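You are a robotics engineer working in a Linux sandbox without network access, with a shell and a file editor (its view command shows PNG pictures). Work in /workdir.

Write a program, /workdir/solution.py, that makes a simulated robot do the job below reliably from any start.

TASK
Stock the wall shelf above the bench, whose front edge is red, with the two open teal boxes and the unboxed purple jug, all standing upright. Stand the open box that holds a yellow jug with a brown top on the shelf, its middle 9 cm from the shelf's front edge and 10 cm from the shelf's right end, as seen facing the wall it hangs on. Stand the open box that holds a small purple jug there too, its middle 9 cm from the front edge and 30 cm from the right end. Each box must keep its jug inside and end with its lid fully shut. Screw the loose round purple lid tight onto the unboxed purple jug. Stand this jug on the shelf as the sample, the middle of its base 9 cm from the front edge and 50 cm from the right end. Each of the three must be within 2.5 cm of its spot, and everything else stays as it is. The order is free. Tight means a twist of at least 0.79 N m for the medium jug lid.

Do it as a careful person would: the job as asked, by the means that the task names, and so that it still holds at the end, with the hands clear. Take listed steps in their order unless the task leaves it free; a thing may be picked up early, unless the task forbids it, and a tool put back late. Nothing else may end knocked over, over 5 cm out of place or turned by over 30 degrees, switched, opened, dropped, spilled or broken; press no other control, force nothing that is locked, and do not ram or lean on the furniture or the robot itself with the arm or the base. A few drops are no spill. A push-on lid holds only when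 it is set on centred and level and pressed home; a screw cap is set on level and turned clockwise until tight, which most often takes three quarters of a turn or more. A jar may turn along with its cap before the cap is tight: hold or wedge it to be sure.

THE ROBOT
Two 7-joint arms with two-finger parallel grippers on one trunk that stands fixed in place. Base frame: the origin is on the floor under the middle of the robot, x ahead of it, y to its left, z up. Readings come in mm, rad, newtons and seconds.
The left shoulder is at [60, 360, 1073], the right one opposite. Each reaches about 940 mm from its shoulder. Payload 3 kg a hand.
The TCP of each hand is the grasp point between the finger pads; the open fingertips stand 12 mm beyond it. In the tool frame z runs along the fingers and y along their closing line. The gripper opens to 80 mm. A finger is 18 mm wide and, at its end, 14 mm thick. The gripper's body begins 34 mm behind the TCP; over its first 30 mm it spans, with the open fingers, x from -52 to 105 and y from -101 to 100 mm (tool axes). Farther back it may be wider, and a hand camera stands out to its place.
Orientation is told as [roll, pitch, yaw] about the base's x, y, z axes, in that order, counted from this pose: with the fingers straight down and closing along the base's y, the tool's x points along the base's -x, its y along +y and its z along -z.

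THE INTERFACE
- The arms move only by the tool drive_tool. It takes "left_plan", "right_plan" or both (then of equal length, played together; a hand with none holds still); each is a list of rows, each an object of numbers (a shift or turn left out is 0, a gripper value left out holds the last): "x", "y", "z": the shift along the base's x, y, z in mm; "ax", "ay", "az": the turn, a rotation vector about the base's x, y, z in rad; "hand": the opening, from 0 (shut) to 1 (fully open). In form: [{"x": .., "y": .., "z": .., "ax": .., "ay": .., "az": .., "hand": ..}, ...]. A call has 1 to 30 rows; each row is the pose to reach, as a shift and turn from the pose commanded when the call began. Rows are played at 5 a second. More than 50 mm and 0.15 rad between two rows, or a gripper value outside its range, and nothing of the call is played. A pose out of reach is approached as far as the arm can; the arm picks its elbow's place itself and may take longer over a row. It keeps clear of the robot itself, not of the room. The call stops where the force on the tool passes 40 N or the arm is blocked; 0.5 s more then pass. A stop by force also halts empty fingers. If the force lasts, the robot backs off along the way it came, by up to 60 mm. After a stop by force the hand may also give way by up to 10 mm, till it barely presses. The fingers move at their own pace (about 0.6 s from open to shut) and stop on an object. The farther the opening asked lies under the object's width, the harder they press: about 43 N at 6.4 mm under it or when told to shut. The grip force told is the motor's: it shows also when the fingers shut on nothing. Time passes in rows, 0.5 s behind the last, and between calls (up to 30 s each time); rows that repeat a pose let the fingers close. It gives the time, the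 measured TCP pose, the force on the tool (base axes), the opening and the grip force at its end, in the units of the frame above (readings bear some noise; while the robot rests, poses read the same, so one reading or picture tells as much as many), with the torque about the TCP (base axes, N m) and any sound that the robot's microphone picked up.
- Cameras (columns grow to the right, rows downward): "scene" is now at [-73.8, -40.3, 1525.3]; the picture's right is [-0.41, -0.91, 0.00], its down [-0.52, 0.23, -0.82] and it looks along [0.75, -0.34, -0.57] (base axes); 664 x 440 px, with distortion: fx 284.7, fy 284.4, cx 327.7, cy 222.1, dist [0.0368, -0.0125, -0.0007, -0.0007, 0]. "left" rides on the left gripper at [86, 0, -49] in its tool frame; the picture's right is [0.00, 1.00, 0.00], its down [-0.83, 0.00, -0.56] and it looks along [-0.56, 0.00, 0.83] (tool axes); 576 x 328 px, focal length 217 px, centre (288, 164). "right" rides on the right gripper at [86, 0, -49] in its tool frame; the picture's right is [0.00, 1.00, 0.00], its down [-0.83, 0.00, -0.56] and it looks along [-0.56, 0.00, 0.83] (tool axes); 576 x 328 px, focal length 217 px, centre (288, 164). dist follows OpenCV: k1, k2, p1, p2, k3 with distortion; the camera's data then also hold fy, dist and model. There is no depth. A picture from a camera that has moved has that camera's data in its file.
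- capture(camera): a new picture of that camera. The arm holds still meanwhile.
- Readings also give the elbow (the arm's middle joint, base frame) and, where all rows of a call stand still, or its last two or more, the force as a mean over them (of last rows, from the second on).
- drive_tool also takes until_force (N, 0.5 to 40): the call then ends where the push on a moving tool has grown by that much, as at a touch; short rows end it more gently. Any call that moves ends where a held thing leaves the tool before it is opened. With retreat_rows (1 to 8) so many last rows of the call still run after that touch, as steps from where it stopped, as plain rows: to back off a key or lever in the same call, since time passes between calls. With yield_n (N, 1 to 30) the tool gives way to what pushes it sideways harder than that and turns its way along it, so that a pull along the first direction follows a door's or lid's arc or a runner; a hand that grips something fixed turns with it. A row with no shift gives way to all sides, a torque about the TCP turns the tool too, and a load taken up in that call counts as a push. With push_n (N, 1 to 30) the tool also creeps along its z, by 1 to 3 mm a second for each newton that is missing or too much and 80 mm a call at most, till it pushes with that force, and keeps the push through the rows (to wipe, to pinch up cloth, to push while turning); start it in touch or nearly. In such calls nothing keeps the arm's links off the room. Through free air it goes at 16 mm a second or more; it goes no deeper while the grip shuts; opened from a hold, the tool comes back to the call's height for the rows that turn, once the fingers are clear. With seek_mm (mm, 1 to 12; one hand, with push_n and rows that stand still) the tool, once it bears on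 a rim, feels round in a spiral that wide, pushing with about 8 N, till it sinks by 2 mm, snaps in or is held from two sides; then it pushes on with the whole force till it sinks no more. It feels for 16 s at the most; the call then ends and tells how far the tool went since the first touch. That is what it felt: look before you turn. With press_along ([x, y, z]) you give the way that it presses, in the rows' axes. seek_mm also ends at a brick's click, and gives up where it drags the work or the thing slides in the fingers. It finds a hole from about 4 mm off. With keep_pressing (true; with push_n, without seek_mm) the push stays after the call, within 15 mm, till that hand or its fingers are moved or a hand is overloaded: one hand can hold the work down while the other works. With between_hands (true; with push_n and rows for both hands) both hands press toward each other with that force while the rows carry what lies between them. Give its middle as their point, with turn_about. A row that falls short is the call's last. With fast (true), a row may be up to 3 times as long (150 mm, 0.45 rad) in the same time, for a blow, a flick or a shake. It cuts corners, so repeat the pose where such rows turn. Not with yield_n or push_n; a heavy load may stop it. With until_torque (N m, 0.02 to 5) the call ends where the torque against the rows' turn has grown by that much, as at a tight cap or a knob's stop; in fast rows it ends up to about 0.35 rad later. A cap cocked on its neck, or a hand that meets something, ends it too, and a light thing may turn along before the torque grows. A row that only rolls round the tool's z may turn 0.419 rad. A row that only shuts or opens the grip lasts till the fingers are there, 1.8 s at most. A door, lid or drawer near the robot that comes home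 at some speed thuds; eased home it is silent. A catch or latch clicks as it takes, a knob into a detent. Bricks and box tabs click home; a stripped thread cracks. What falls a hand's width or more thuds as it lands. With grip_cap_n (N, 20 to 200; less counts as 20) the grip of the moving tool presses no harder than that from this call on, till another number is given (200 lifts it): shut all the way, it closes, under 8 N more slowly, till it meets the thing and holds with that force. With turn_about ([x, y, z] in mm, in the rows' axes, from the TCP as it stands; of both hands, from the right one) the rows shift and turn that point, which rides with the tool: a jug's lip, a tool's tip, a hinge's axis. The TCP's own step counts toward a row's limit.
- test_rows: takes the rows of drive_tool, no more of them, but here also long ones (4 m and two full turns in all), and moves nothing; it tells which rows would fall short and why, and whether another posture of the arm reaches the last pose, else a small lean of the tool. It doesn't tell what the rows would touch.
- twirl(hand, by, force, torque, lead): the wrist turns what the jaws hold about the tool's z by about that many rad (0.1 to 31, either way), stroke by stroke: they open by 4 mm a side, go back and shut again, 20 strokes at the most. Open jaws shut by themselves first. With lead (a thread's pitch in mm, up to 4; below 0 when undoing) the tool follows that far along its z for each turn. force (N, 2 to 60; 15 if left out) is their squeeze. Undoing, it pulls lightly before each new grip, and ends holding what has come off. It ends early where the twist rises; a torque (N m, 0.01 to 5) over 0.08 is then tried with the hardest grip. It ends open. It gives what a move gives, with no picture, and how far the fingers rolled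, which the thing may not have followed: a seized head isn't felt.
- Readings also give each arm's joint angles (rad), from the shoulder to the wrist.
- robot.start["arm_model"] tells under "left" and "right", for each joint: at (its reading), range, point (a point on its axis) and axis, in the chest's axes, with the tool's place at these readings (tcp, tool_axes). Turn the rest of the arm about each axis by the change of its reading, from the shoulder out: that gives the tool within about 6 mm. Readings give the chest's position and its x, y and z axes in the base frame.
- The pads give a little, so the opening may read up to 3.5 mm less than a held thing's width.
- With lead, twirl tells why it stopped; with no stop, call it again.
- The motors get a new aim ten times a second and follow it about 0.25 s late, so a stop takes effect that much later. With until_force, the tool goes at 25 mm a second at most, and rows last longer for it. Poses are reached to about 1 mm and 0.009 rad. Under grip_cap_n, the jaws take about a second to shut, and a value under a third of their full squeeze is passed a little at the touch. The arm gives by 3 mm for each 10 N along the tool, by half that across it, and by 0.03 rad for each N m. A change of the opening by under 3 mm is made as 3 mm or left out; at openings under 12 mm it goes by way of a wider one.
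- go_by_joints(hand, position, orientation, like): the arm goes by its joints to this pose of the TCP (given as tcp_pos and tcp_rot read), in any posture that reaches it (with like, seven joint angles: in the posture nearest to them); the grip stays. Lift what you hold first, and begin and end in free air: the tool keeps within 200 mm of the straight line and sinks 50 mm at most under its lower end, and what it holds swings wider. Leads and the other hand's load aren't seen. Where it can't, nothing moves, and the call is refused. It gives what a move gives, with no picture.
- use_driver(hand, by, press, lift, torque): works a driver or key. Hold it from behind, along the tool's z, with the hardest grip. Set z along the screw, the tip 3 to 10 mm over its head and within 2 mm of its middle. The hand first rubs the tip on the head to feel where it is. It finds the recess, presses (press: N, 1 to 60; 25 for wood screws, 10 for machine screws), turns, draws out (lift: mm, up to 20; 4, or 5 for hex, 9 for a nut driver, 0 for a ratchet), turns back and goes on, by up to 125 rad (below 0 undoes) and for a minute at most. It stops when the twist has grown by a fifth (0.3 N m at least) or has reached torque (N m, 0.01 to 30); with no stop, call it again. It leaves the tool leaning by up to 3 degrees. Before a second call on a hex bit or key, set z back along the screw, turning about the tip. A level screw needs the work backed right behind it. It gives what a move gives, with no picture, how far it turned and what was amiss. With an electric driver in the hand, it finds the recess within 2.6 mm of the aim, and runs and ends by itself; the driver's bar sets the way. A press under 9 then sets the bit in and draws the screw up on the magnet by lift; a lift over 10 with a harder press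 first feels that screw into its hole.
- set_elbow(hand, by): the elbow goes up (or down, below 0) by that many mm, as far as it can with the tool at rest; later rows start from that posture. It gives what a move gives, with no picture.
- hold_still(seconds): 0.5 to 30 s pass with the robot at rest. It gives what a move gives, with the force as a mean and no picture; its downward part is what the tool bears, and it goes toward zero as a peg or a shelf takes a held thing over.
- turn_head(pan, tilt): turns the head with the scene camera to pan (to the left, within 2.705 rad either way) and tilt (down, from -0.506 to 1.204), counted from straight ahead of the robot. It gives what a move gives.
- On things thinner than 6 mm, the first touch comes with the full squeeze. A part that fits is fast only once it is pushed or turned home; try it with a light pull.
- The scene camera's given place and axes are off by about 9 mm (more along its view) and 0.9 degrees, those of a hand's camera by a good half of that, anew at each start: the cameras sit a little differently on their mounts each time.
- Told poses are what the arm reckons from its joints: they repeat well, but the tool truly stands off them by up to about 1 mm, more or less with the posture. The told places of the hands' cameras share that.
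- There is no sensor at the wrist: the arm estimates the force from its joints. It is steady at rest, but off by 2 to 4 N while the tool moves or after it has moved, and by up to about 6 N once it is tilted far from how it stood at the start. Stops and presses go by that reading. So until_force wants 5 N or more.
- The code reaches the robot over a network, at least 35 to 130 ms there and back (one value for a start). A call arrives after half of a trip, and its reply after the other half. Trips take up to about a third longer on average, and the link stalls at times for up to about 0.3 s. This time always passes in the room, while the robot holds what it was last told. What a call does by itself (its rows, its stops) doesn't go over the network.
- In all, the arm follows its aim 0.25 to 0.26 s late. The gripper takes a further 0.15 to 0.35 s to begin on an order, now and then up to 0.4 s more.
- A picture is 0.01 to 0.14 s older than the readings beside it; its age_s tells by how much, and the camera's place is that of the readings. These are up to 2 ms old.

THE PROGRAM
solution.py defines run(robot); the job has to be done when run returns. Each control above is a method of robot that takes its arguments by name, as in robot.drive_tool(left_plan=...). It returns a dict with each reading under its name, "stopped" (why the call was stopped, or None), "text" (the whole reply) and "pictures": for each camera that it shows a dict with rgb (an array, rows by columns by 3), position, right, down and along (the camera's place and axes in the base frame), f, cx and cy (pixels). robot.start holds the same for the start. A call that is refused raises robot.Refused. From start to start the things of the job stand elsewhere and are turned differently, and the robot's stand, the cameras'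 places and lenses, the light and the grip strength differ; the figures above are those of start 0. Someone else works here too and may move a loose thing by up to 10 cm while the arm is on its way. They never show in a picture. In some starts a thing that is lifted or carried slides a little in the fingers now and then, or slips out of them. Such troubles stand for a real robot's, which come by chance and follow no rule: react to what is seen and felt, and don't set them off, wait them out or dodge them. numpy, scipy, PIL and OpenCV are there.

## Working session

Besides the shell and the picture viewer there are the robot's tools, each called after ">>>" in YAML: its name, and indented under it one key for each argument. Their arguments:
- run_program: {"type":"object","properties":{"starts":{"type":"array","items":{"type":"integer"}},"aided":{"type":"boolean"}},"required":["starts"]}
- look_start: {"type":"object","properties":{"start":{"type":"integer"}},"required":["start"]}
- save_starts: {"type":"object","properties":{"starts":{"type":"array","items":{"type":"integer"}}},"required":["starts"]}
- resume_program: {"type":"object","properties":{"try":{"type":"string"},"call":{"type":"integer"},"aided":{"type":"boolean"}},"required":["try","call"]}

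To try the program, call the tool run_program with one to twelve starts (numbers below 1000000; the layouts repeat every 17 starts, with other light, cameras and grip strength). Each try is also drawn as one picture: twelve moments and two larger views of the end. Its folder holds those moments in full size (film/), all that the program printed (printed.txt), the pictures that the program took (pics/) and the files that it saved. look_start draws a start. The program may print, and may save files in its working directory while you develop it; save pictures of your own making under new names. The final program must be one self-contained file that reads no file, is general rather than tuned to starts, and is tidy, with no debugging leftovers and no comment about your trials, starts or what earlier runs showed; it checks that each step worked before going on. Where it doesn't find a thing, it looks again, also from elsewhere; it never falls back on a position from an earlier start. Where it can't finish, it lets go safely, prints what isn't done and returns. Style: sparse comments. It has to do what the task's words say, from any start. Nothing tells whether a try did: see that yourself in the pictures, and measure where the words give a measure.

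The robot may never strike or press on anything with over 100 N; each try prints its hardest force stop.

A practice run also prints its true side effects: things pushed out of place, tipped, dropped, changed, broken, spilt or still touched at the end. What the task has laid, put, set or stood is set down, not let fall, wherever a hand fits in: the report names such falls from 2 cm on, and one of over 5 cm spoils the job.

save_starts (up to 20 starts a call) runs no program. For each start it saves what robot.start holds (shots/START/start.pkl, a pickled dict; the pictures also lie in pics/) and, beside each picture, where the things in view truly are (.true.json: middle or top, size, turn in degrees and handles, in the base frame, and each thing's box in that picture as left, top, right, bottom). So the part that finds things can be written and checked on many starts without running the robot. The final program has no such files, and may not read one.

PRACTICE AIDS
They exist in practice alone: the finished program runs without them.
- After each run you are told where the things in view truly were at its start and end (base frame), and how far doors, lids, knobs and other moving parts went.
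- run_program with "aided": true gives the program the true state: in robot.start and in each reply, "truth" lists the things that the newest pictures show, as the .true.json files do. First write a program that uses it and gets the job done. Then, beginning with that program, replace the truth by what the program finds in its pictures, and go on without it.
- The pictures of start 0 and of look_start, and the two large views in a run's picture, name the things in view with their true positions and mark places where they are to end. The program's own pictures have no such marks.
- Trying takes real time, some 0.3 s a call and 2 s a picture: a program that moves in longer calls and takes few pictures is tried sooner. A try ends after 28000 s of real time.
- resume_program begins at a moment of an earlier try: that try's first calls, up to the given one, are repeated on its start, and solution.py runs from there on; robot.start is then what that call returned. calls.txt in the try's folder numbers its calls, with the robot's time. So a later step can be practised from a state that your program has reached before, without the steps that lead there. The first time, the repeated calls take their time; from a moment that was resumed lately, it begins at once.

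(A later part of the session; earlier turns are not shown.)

View /workdir/pics/sheet0.png

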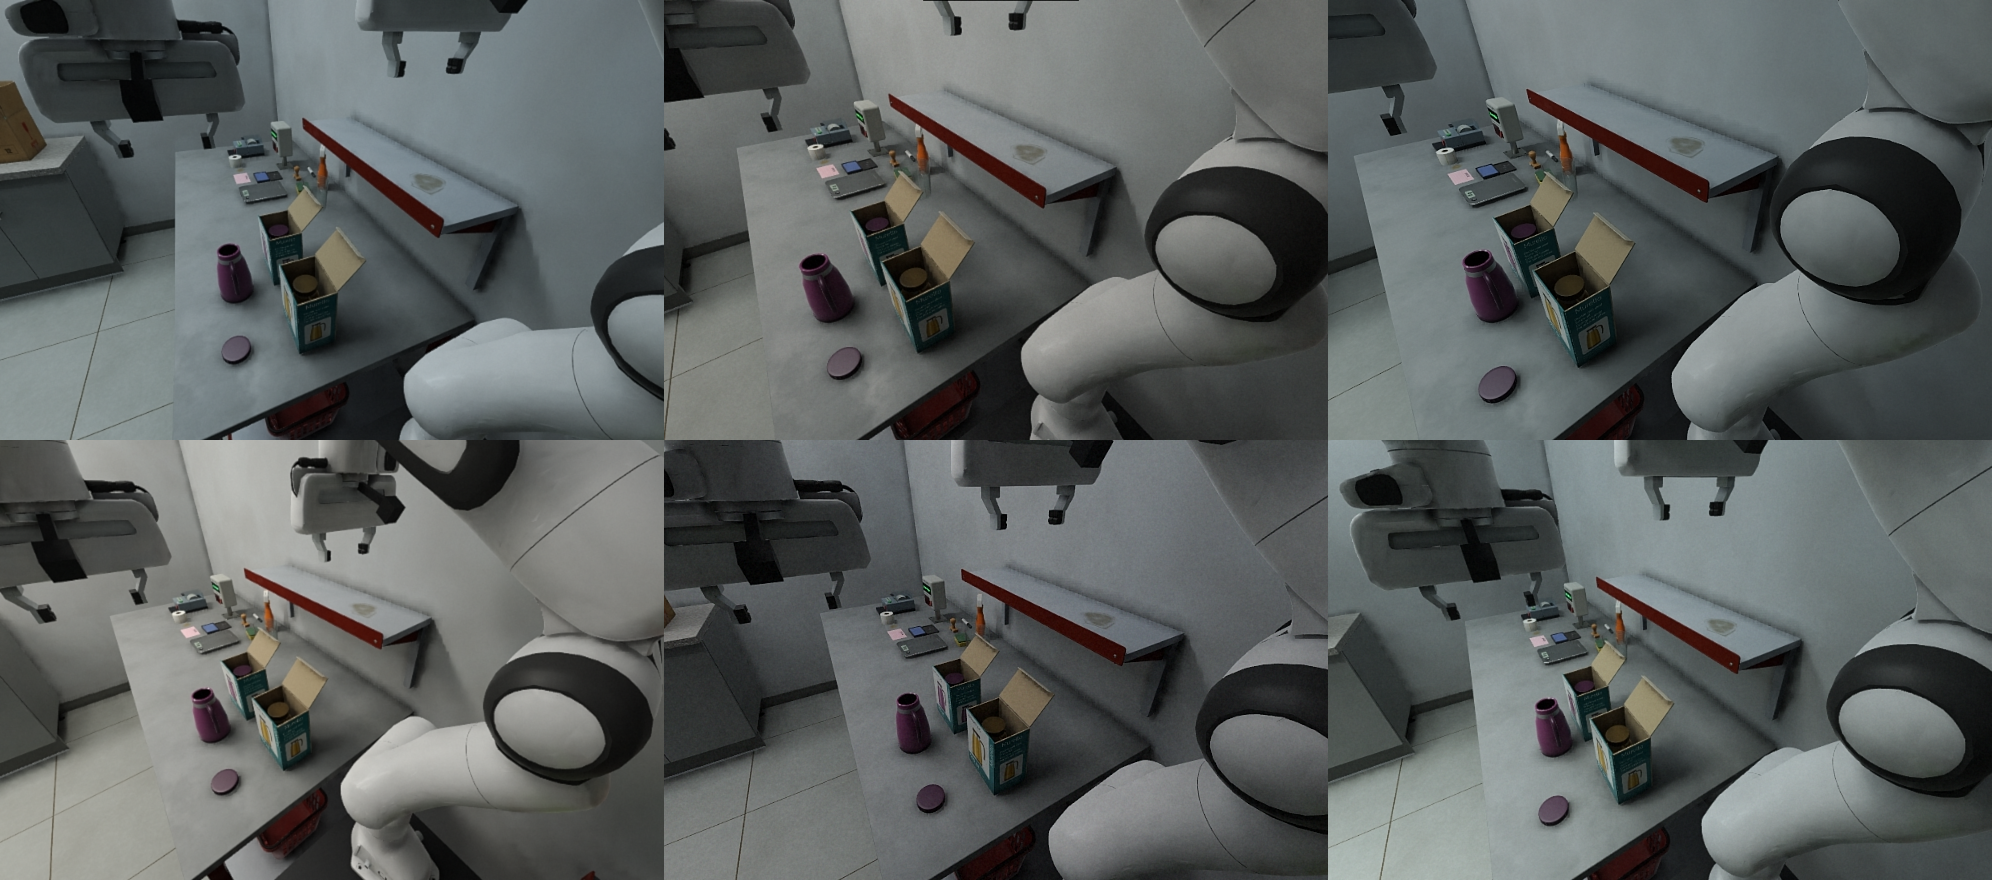

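View /workdir/pics/sheet1.png

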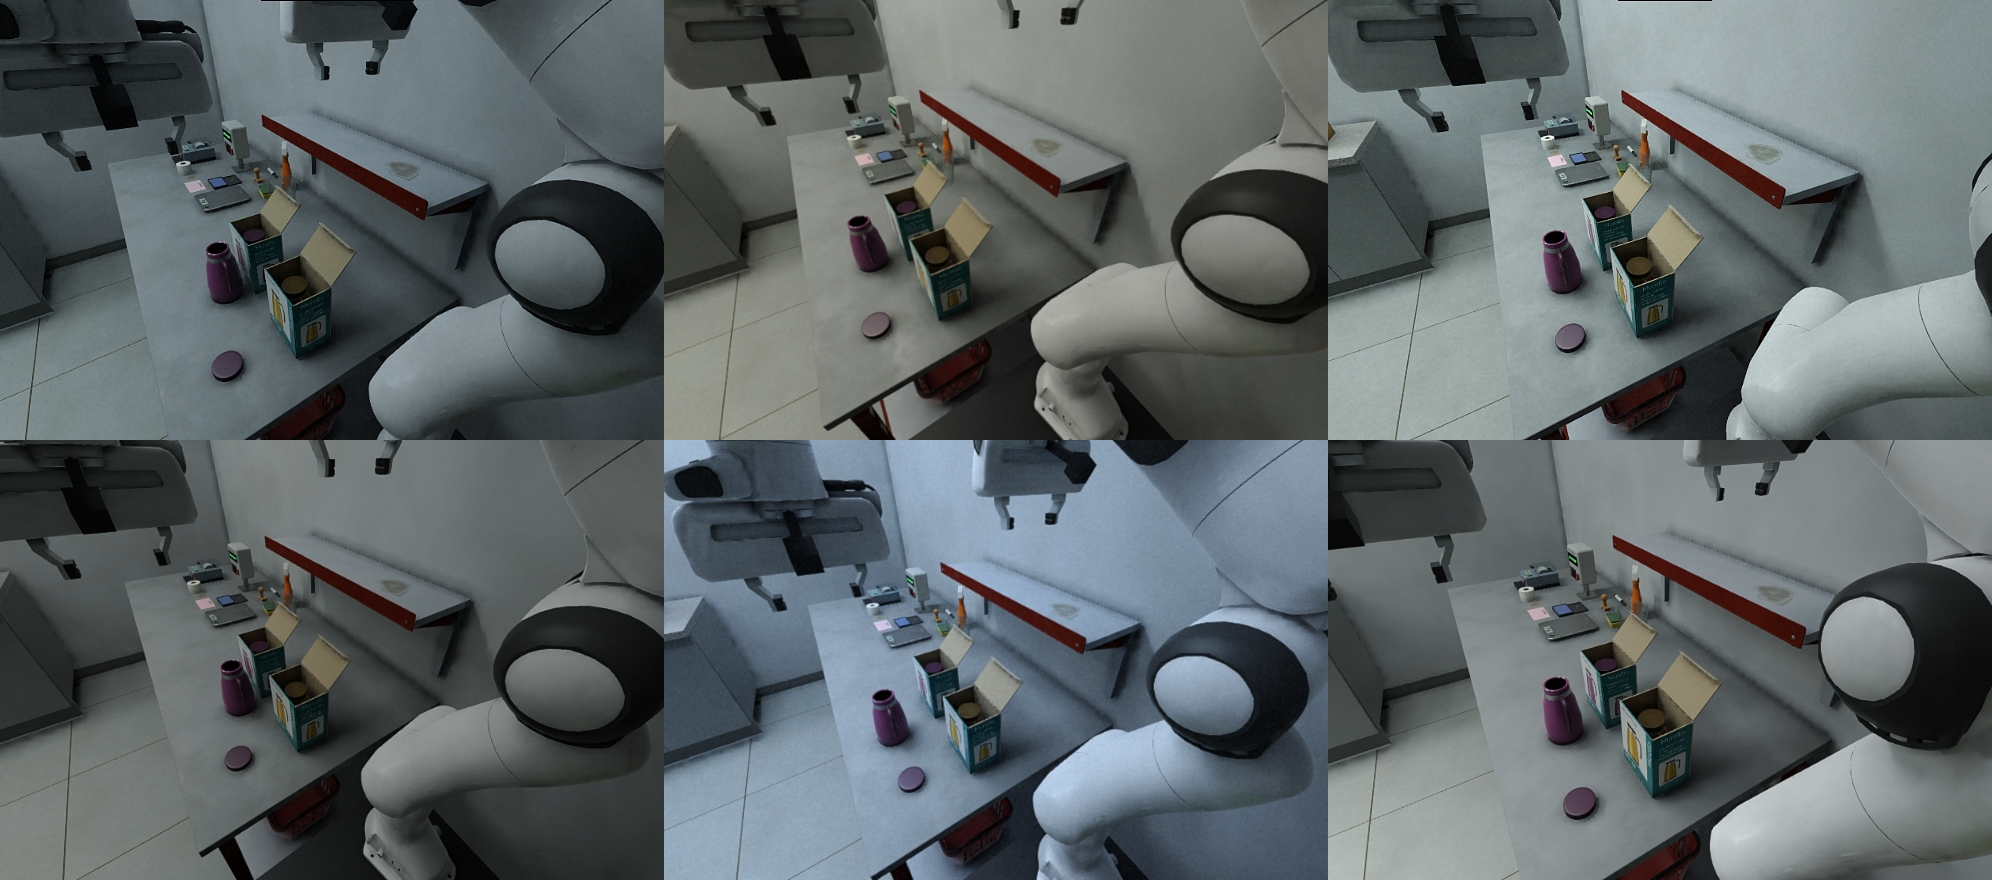

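View /workdir/pics/sheet2.png

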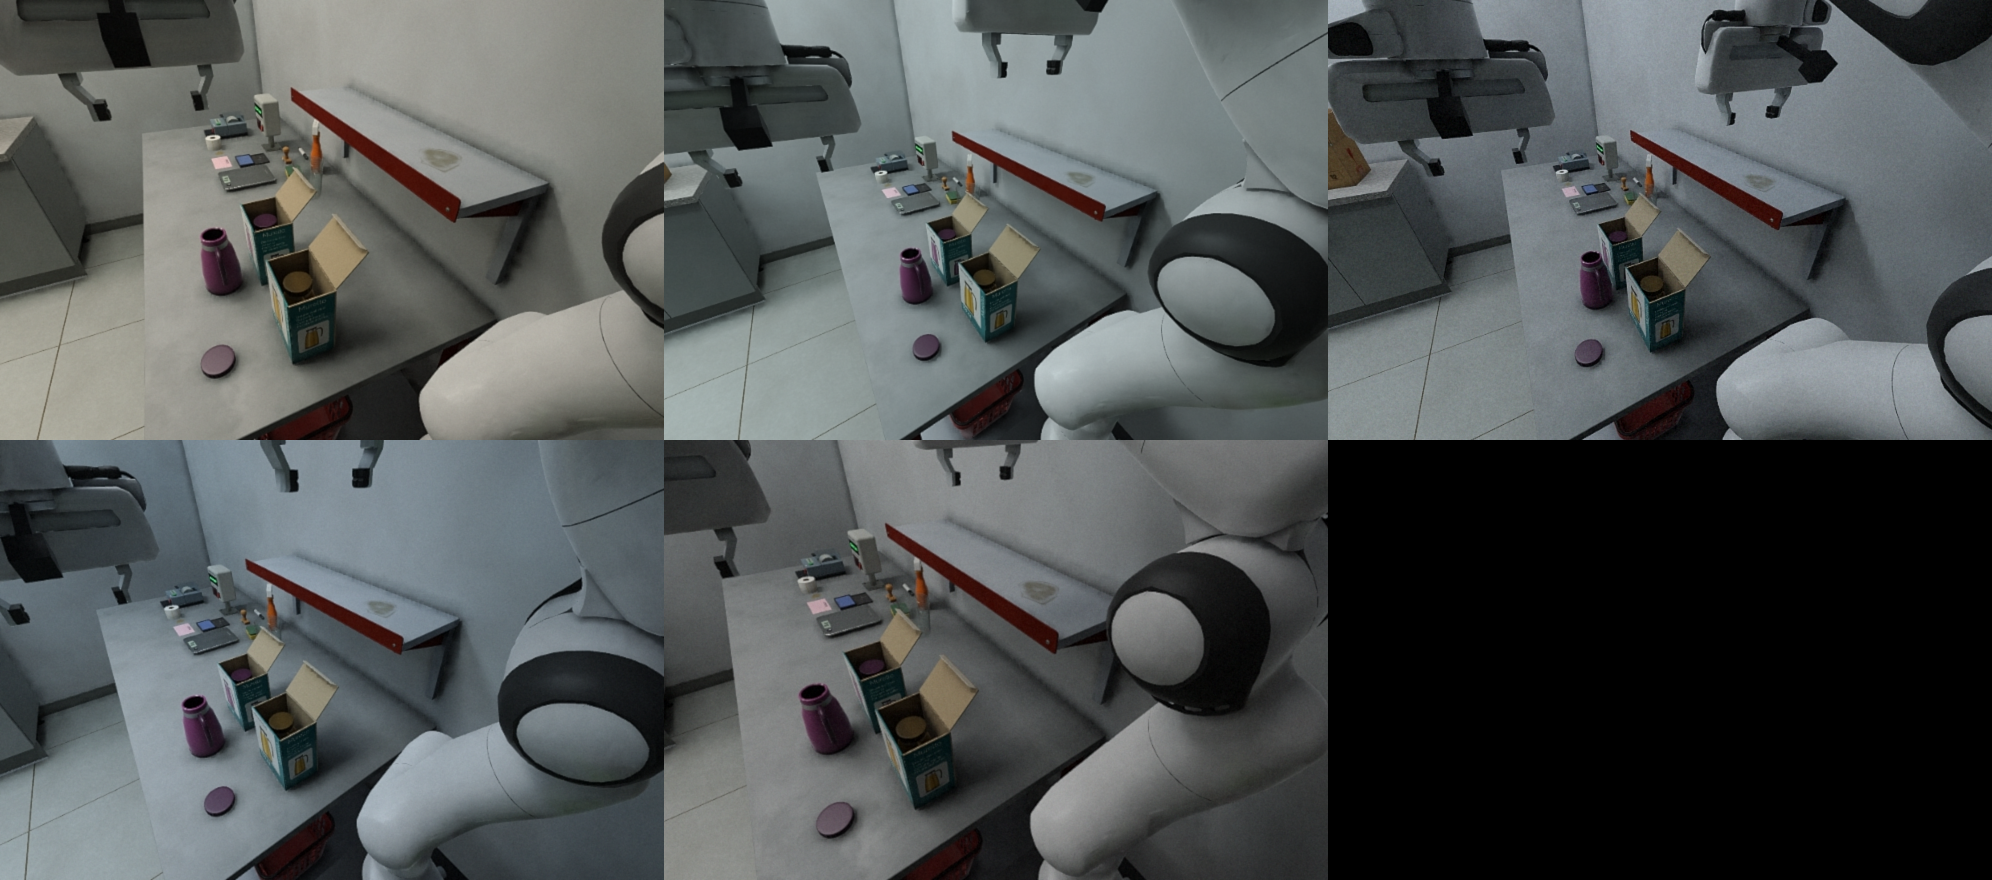

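```bash
cd /workdir; mkdir -p dev; cat > dev/base.py <<'E'
import numpy as np, pickle
from scipy.spatial.transform import Rotation as Rot
R0 = np.diag([-1., 1., -1.])
def rpy(r): return Rot.from_euler('xyz', r).as_matrix() @ R0
def to_rpy(R): return Rot.from_matrix(R @ R0).as_euler('xyz')
def unit(v):
    v=np.asarray(v,float); return v/np.linalg.norm(v)
def frame(z, x):
    z=unit(z); x=np.asarray(x,float); x=unit(x-z*(x@z)); return np.column_stack([x,np.cross(z,x),z])
class Rig:
    def __init__(s, robot):
        s.r=robot; s.last=robot.start; s.n=0
    def pose(s,h): return np.array(s.last[h+'_tcp_pos'],float), rpy(s.last[h+'_tcp_rot'])
    def call(s,name,**k):
        o=getattr(s.r,name)(**k)
        if 'left_tcp_pos' in o: s.last=o
        return o
    def rep(s,h,tag=''):
        o=s.last
        print(tag,'t',o['time_s'],'p',o[h+'_tcp_pos'],'r',o[h+'_tcp_rot'],'F',o[h+'_force'],'M',o[h+'_moment'],'w',o[h+'_gripper_width'],'ff',o[h+'_finger_force'],'q',o[h+'_joint angles'],'stop',o['stopped'],{k:v for k,v in o.items() if 'sound' in k or 'heard' in k})
    def path(s,h,poses,step=40,turn=0.12,hand=None,**k):
        p,R=s.pose(h); pts=[]
        for q,Q in poses:
            q=np.array(q,float); Q=R if Q is None else Q
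            rv=Rot.from_matrix(Q@R.T).as_rotvec()
            n=int(max(1,np.ceil(np.linalg.norm(q-p)/step),np.ceil(np.linalg.norm(rv)/turn)))
            for i in range(1,n+1): pts.append((p+(q-p)*i/n,Rot.from_rotvec(rv*i/n).as_matrix()@R))
            p,R=q,Q
        p,R=s.pose(h)
        for a in range(0,len(pts),30):
            rows=[]
            for q,Q in pts[a:a+30]:
                d=q-p; rv=Rot.from_matrix(Q@R.T).as_rotvec()
                row=dict(zip(['x','y','z','ax','ay','az'],map(float,[*d,*rv])))
                if hand is not None: row['hand']=hand
                rows.append(row)
            o=s.call('drive_tool',**{h+'_plan':rows},**k)
            if o['stopped']: break
            p,R=q,Q
        return o
    def move(s,h,p,R=None,**k): return s.path(h,[(p,R)],**k)
    def grip(s,h,w,n=3,**k):
        return s.call('drive_tool',**{h+'_plan':[{'hand':w/80}]*n},**k)
    def cap(s,c):
        o=s.call('capture',camera=c); return o['pictures'][c]
E
cat > dev/e1.py <<'E'
def run(robot):
    g=Rig(robot)
    print(robot.start.get('truth'))
    o=g.move('right',[380,-200,1250],rpy([0,0,0])); g.rep('right'); print(o['text']); print(o.keys(), o['pictures'].keys())
    o=g.call('capture',camera='right'); print(o['text']); print(o.keys()); print(o.get('truth'))
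    g.move('right',[400,-200,1130],rpy([0,0.4,0])); g.rep('right'); g.cap('right')
    g.move('right',[660,-200,1130],rpy([0,0.4,0])); g.rep('right'); g.cap('right')
    g.move('right',[400,-330,1300],rpy([0,0,-1.57])); g.rep('right'); g.cap('right')
    g.move('right',[300,-400,1330],rpy([0,-0.6,-0.4])); g.rep('right'); g.cap('right')
    g.move('left',[400,100,1100],rpy([0,0,-0.5])); g.rep('left'); g.cap('left')
    g.move('left',[380,-20,900],rpy([0,0,-0.0])); g.rep('left'); g.cap('left')
    g.move('left',[450,60,950],rpy([0,-0.9,-0.5])); g.rep('left'); g.cap('left')
    g.move('left',[600,120,930],rpy([0,-0.9,-1.57])); g.rep('left'); g.cap('left')
    g.move('left',[600,-30,1100],rpy([0,0.4,-1.57])); g.rep('left'); g.cap('left')
    g.cap('scene')
E
cat dev/base.py dev/e1.py > solution.py
```

```text
(no output)
```

>>> run_program:
  starts: [0]
  aided: true

```text
start 0: the program ran to its end; ended at 28 s after 21 calls; force stops 0; side effects: none; picture: runs/002_start0/film.png
truly, at the start (base frame, mm): small jug box middle [680.0, -200.0, 916.0], turned 180.0 degrees; display shelf top [695.0, -555.0, 1200.0], turned 90.0 degrees; small jug box lid middle [680.0, -288.0, 1053.0], turned to 133.7 degrees (shut 0.0, open 170.0); small jug box middle [420.0, -200.0, 916.0], turned 180.0 degrees; small jug box lid middle [420.0, -288.0, 1053.0], turned to 133.7 degrees (shut 0.0, open 170.0); medium vacuum jug middle [612.0, -34.0, 907.0], turned -180.0 degrees
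truly, at the end (base frame, mm): small jug box middle [680.0, -200.0, 916.0], turned 180.0 degrees; display shelf top [695.0, -555.0, 1200.0], turned 90.0 degrees; small jug box lid middle [680.0, -288.0, 1053.0], turned to 133.7 degrees (shut 0.0, open 170.0); small jug box middle [420.0, -200.0, 916.0], turned 180.0 degrees; small jug box lid middle [420.0, -288.0, 1053.0], turned to 133.7 degrees (shut 0.0, open 170.0); medium vacuum jug middle [612.0, -34.0, 907.0], turned -180.0 degrees; small jug lid middle [695.0, -200.0, 968.0], turned 180.0 degrees; small jug lid middle [435.0, -200.0, 968.0], turned 180.0 degrees; small vacuum jug middle [419.0, -200.0, 898.0], turned 180.0 degrees; medium jug lid middle [420.0, 0.0, 828.0], turned 90.0 degrees
truly, parts that move: small jug box lid turns from 0 (shut) to 170 (open) degrees: 133.7 at the start, 133.7 to 133.7 on the way, 133.7 at the end; small jug box lid turns from 0 (shut) to 170 (open) degrees: 133.7 at the start, 133.7 to 133.7 on the way, 133.7 at the end
05.0, 193.0], 'yaw': 180.0, 'tilt': 0, 'foot_top_z': [820.0, 1013.0]}, {'name': 'small jug box lid', 'centre': [420.0, -288.0, 1053.0], 'handles': [[346.0, -306.0, 1071.0]], 'moves': 'turns', 'axis': [1.0, 0.0, 0.0], 'pivot': [420.0, -252.0, 1013.0], 'now': 133.7, 'shut_open': [0.0, 170.0]}, {'name': 'medium vacuum jug', 'centre': [612.0, -34.0, 907.0], 'size': [134.0, 102.0, 175.0], 'yaw': -180.0, 'tilt': 0, 'foot_top_z': [820.0, 995.0]}, {'name': 'small jug lid', 'centre': [435.0, -200.0, 968.0], 'size': [64.0, 64.0, 16.0], 'yaw': 180.0, 'tilt': 0, 'foot_top_z': [960.0, 976.0]}, {'name': 'small vacuum jug', 'centre': [419.0, -200.0, 898.0], 'size': [123.0, 90.0, 150.0], 'yaw': 180.0, 'tilt': 0, 'foot_top_z': [823.0, 973.0]}, {'name': 'small jug lid',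 'centre': [695.0, -200.0, 968.0], 'size': [64.0, 64.0, 16.0], 'yaw': 180.0, 'tilt': 0, 'foot_top_z': [960.0, 976.0]}]
 t 3.6 p [400.2, -200.5, 1130.4] r [0.007, 0.398, -0.002] F [1.4, -0.7, -0.5] M [-0.03, 0.17, -0.02] w 80.0 ff 0.1 q [0.082, -0.335, 0.244, 2.22, 0.201, 1.628, 0.274] stop None {}
 t 6.4 p [660.5, -199.7, 1129.8] r [-0.002, 0.398, 0.002] F [2.5, -1.2, -0.5] M [0.14, 0.22, 0.1] w 80.0 ff 0.0 q [0.086, 0.525, 0.213, 1.145, 0.002, 1.864, 0.288] stop None {}
 t 10.5 p [401.0, -329.7, 1300.5] r [-0.002, 0.0, -1.567] F [1.4, -2.5, 0.3] M [0.19, 0.05, -0.02] w 80.0 ff 0.0 q [-0.138, -0.628, 0.143, 2.065, 0.084, 1.702, 1.559] stop None {}
 t 13.5 p [300.0, -400.5, 1329.3] r [0.004, -0.597, -0.408] F [2.1, -1.8, 2.1] M [0.02, 0.21, 0.0] w 80.0 ff 0.1 q [0.183, -1.264, -0.054, 2.478, -0.358, 1.408, 0.525] stop None {}
 t 16.0 p [399.9, 100.3, 1100.4] r [0.002, 0.0, -0.499] F [0.0, 0.5, -0.7] M [-0.01, -0.05, -0.08] w 80.0 ff 0.1 q [0.759, -0.389, -0.096, 2.4, -0.042, 1.129, 0.188] stop None {}
 t 17.9 p [380.0, -19.6, 899.7] r [0.003, -0.002, 0.005] F [-0.5, 0.8, -0.4] M [-0.13, 0.11, -0.01] w 80.0 ff 0.1 q [0.798, 0.129, 0.073, 2.407, -0.023, 0.606, 0.892] stop None {}
 t 22.6 p [450.2, 59.7, 950.5] r [0.004, -0.901, -0.513] F [0.5, -1.0, -0.7] M [0.12, -0.14, 0.44] w 80.0 ff 0.1 q [2.426, 0.958, -1.503, 2.585, 2.412, 0.476, -1.475] stop None {}
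 t 25.1 p [599.8, 120.2, 929.4] r [-0.007, -0.896, -1.565] F [-0.2, -0.2, -0.9] M [-0.07, 0.14, 0.0] w 80.0 ff 0.0 q [1.375, 0.953, -1.363, 2.124, 1.82, 1.672, -2.281] stop None {}
 t 27.9 p [600.2, -29.7, 1100.7] r [0.005, 0.398, -1.571] F [0.1, 0.3, 0.7] M [-0.11, -0.11, -0.03] w 80.0 ff 0.0 q [1.442, 1.255, -1.705, 1.124, 0.929, 1.901, -1.424] stop None {}
```

```bash
cd /workdir; ls runs/002_start0 runs/002_start0/pics; cat runs/002_start0/calls.txt | head -30; head -c 4500 runs/002_start0/printed.txt | tail -c 3200
cat > dev/sheet.py <<'E'
import sys,glob
from PIL import Image, ImageDraw
out=sys.argv[1]; cols=int(sys.argv[2]); sc=float(sys.argv[3]); fs=sys.argv[4:]
ims=[Image.open(f).convert('RGB') for f in fs]
ims=[i.resize((int(i.width*sc),int(i.height*sc)),Image.LANCZOS) for i in ims]
w=max(i.width for i in ims); h=max(i.height for i in ims)
W=Image.new('RGB',(w*cols,h*((len(ims)+cols-1)//cols)))
for k,i in enumerate(ims):
    ImageDraw.Draw(i).text((3,3),'/'.join(fs[k].split('/')[-3::2]),fill=(255,255,0))
    W.paste(i,(w*(k%cols),h*(k//cols)))
W.save(out)
E
```

```text
runs/002_start0:
calls.txt
film
film.png
pics
printed.txt
solution.py

runs/002_start0/pics:
000_left.json
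000_left.png
000_right.json
000_right.png
000_scene.json
000_scene.png
002_right.json
002_right.png
004_right.json
004_right.png
007_right.json
007_right.png
009_right.json
009_right.png
012_right.json
012_right.png
014_left.json
014_left.png
016_left.json
016_left.png
019_left.json
019_left.png
021_left.json
021_left.png
024_left.json
024_left.png
025_scene.json
025_scene.png
1 2.2 s drive_tool
2 2.2 s capture
3 3.6 s drive_tool
4 3.6 s capture
5 6.4 s drive_tool
6 6.4 s capture
7 10.5 s drive_tool
8 10.6 s capture
9 13.5 s drive_tool
10 13.6 s capture
11 16.0 s drive_tool
12 16.1 s capture
13 17.9 s drive_tool
14 17.9 s capture
15 22.6 s drive_tool
16 22.7 s capture
17 25.1 s drive_tool
18 25.1 s capture
19 27.9 s drive_tool
20 28.0 s capture
21 28.0 s capture
, 0.09]
left_gripper_width: 80.0
left_finger_force: 0.0
left_joint angles: [0.78, -0.159, 0.108, 1.36, 0.019, 1.939, 0.894]
left_elbow: [75.9, 331.8, 1398.1]
right_tcp_pos: [379.1, -199.7, 1250.0]
right_tcp_rot: [-0.004, 0.004, 0.002]
right_force: [1.5, -1.2, -0.4]
right_moment: [-0.04, 0.12, 0.01]
right_gripper_width: 80.0
right_finger_force: 0.0
right_joint angles: [0.091, -0.642, 0.257, 2.192, 0.152, 1.581, 0.298]
right_elbow: [-67.0, -351.0, 1374.0]
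right joints allow a turn about the tool's z of: [1.222, -5.411]
chest position: [-0.2, -0.1, 1073.2]
chest axes: [[1.0, 0.0, 0.0002], [0.0, 1.0, 0.0001], [-0.0002, -0.0001, 1.0]]
head pan, tilt: [-0.421, 0.604]
dict_keys(['stopped', 'text', 'time_s', 'left_tcp_pos', 'left_tcp_rot', 'left_force', 'left_moment', 'left_gripper_width', 'left_finger_force', 'left_joint angles', 'left_elbow', 'right_tcp_pos', 'right_tcp_rot', 'right_force', 'right_moment', 'right_gripper_width', 'right_finger_force', 'right_joint angles', 'right_elbow', "right joints allow a turn about the tool's z of", 'chest position', 'chest axes', 'head pan, tilt', 'truth', 'pictures']) dict_keys([])
taken
dict_keys(['stopped', 'text', 'taken', 'truth', 'pictures'])
[{'name': 'small jug box', 'centre': [680.0, -200.0, 916.0], 'size': [147.0, 105.0, 193.0], 'yaw': 180.0, 'tilt': 0, 'foot_top_z': [820.0, 1013.0]}, {'name': 'display shelf', 'top': [695.0, -555.0, 1200.0], 'size': [200.0, 820.0], 'yaw': 90.0}, {'name': 'small jug box lid', 'centre': [680.0, -288.0, 1053.0], 'handles': [[606.0, -306.0, 1071.0]], 'moves': 'turns', 'axis': [1.0, 0.0, 0.0], 'pivot': [680.0, -252.0, 1013.0], 'now': 133.7, 'shut_open': [0.0, 170.0]}, {'name': 'small jug box', 'centre': [420.0, -200.0, 916.0], 'size': [147.0, 105.0, 193.0], 'yaw': 180.0, 'tilt': 0, 'foot_top_z': [820.0, 1013.0]}, {'name': 'small jug box lid', 'centre': [420.0, -288.0, 1053.0], 'handles': [[346.0, -306.0, 1071.0]], 'moves': 'turns', 'axis': [1.0, 0.0, 0.0], 'pivot': [420.0, -252.0, 1013.0], 'now': 133.7, 'shut_open': [0.0, 170.0]}, {'name': 'medium vacuum jug', 'centre': [612.0, -34.0, 907.0], 'size': [134.0, 102.0, 175.0], 'yaw': -180.0, 'tilt': 0, 'foot_top_z': [820.0, 995.0]}, {'name': 'small jug lid', 'centre': [435.0, -200.0, 968.0], 'size': [64.0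, 64.0, 16.0], 'yaw': 180.0, 'tilt': 0, 'foot_top_z': [960.0, 976.0]}, {'name': 'small vacuum jug', 'centre': [419.0, -200.0, 898.0], 'size': [123.0, 90.0, 150.0], 'yaw': 180.0, 'tilt': 0, 'foot_top_z': [823.0, 973.0]}, {'name': 'small jug lid', 'centre': [695.0, -200.0, 968.0], 'size': [64.0, 64.0, 16.0], 'yaw': 180.0, 'tilt': 0, 'foot_top_z': [960.0, 976.0]}]
 t 3.6 p [400.2, -200.5, 1130.4] r [0.007, 0.398, -0.002] F [1.4, -0.7, -0.5] M [-0.03, 0.17, -0.02] w 80.0 ff 0.1 q [0.082, -0.335, 0.244, 2.22, 0.201, 1.628, 0.274] stop None {}
 t 6.4 p [660.5, -199.7, 1129.8] r [-0.002, 0.398, 0.002] F [2.5, -1.2, -0.5] M [0.14, 0.22, 0.1] w 80.0 ff 0.0 q [0.086, 0.525, 0.213, 1.145, 0.002, 1.864, 0.288] stop None {}
 t 10.5 p [401.0, -329.7, 1300.5] r [-0.002, 0.0, -1.567] F [1.4, -2.5, 0.3] M [0.19, 0.05, -0.02] w 80.0 ff 0.0 q [-0.138, -0.628, 0.143, 2.065, 0.084, 1.702, 1.559] stop None {}
 t 13.5 p [300.0, -400.5, 1329.3] r [0
```

```bash
cd /workdir; P=runs/002_start0/pics; python3 dev/sheet.py pics/a.png 2 1.6 $P/002_right.png $P/004_right.png $P/007_right.png $P/009_right.png $P/012_right.png $P/014_left.png;  python3 dev/sheet.py pics/b.png 2 1.6 $P/016_left.png $P/019_left.png $P/021_left.png $P/024_left.png
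```

```text
(no output)
```

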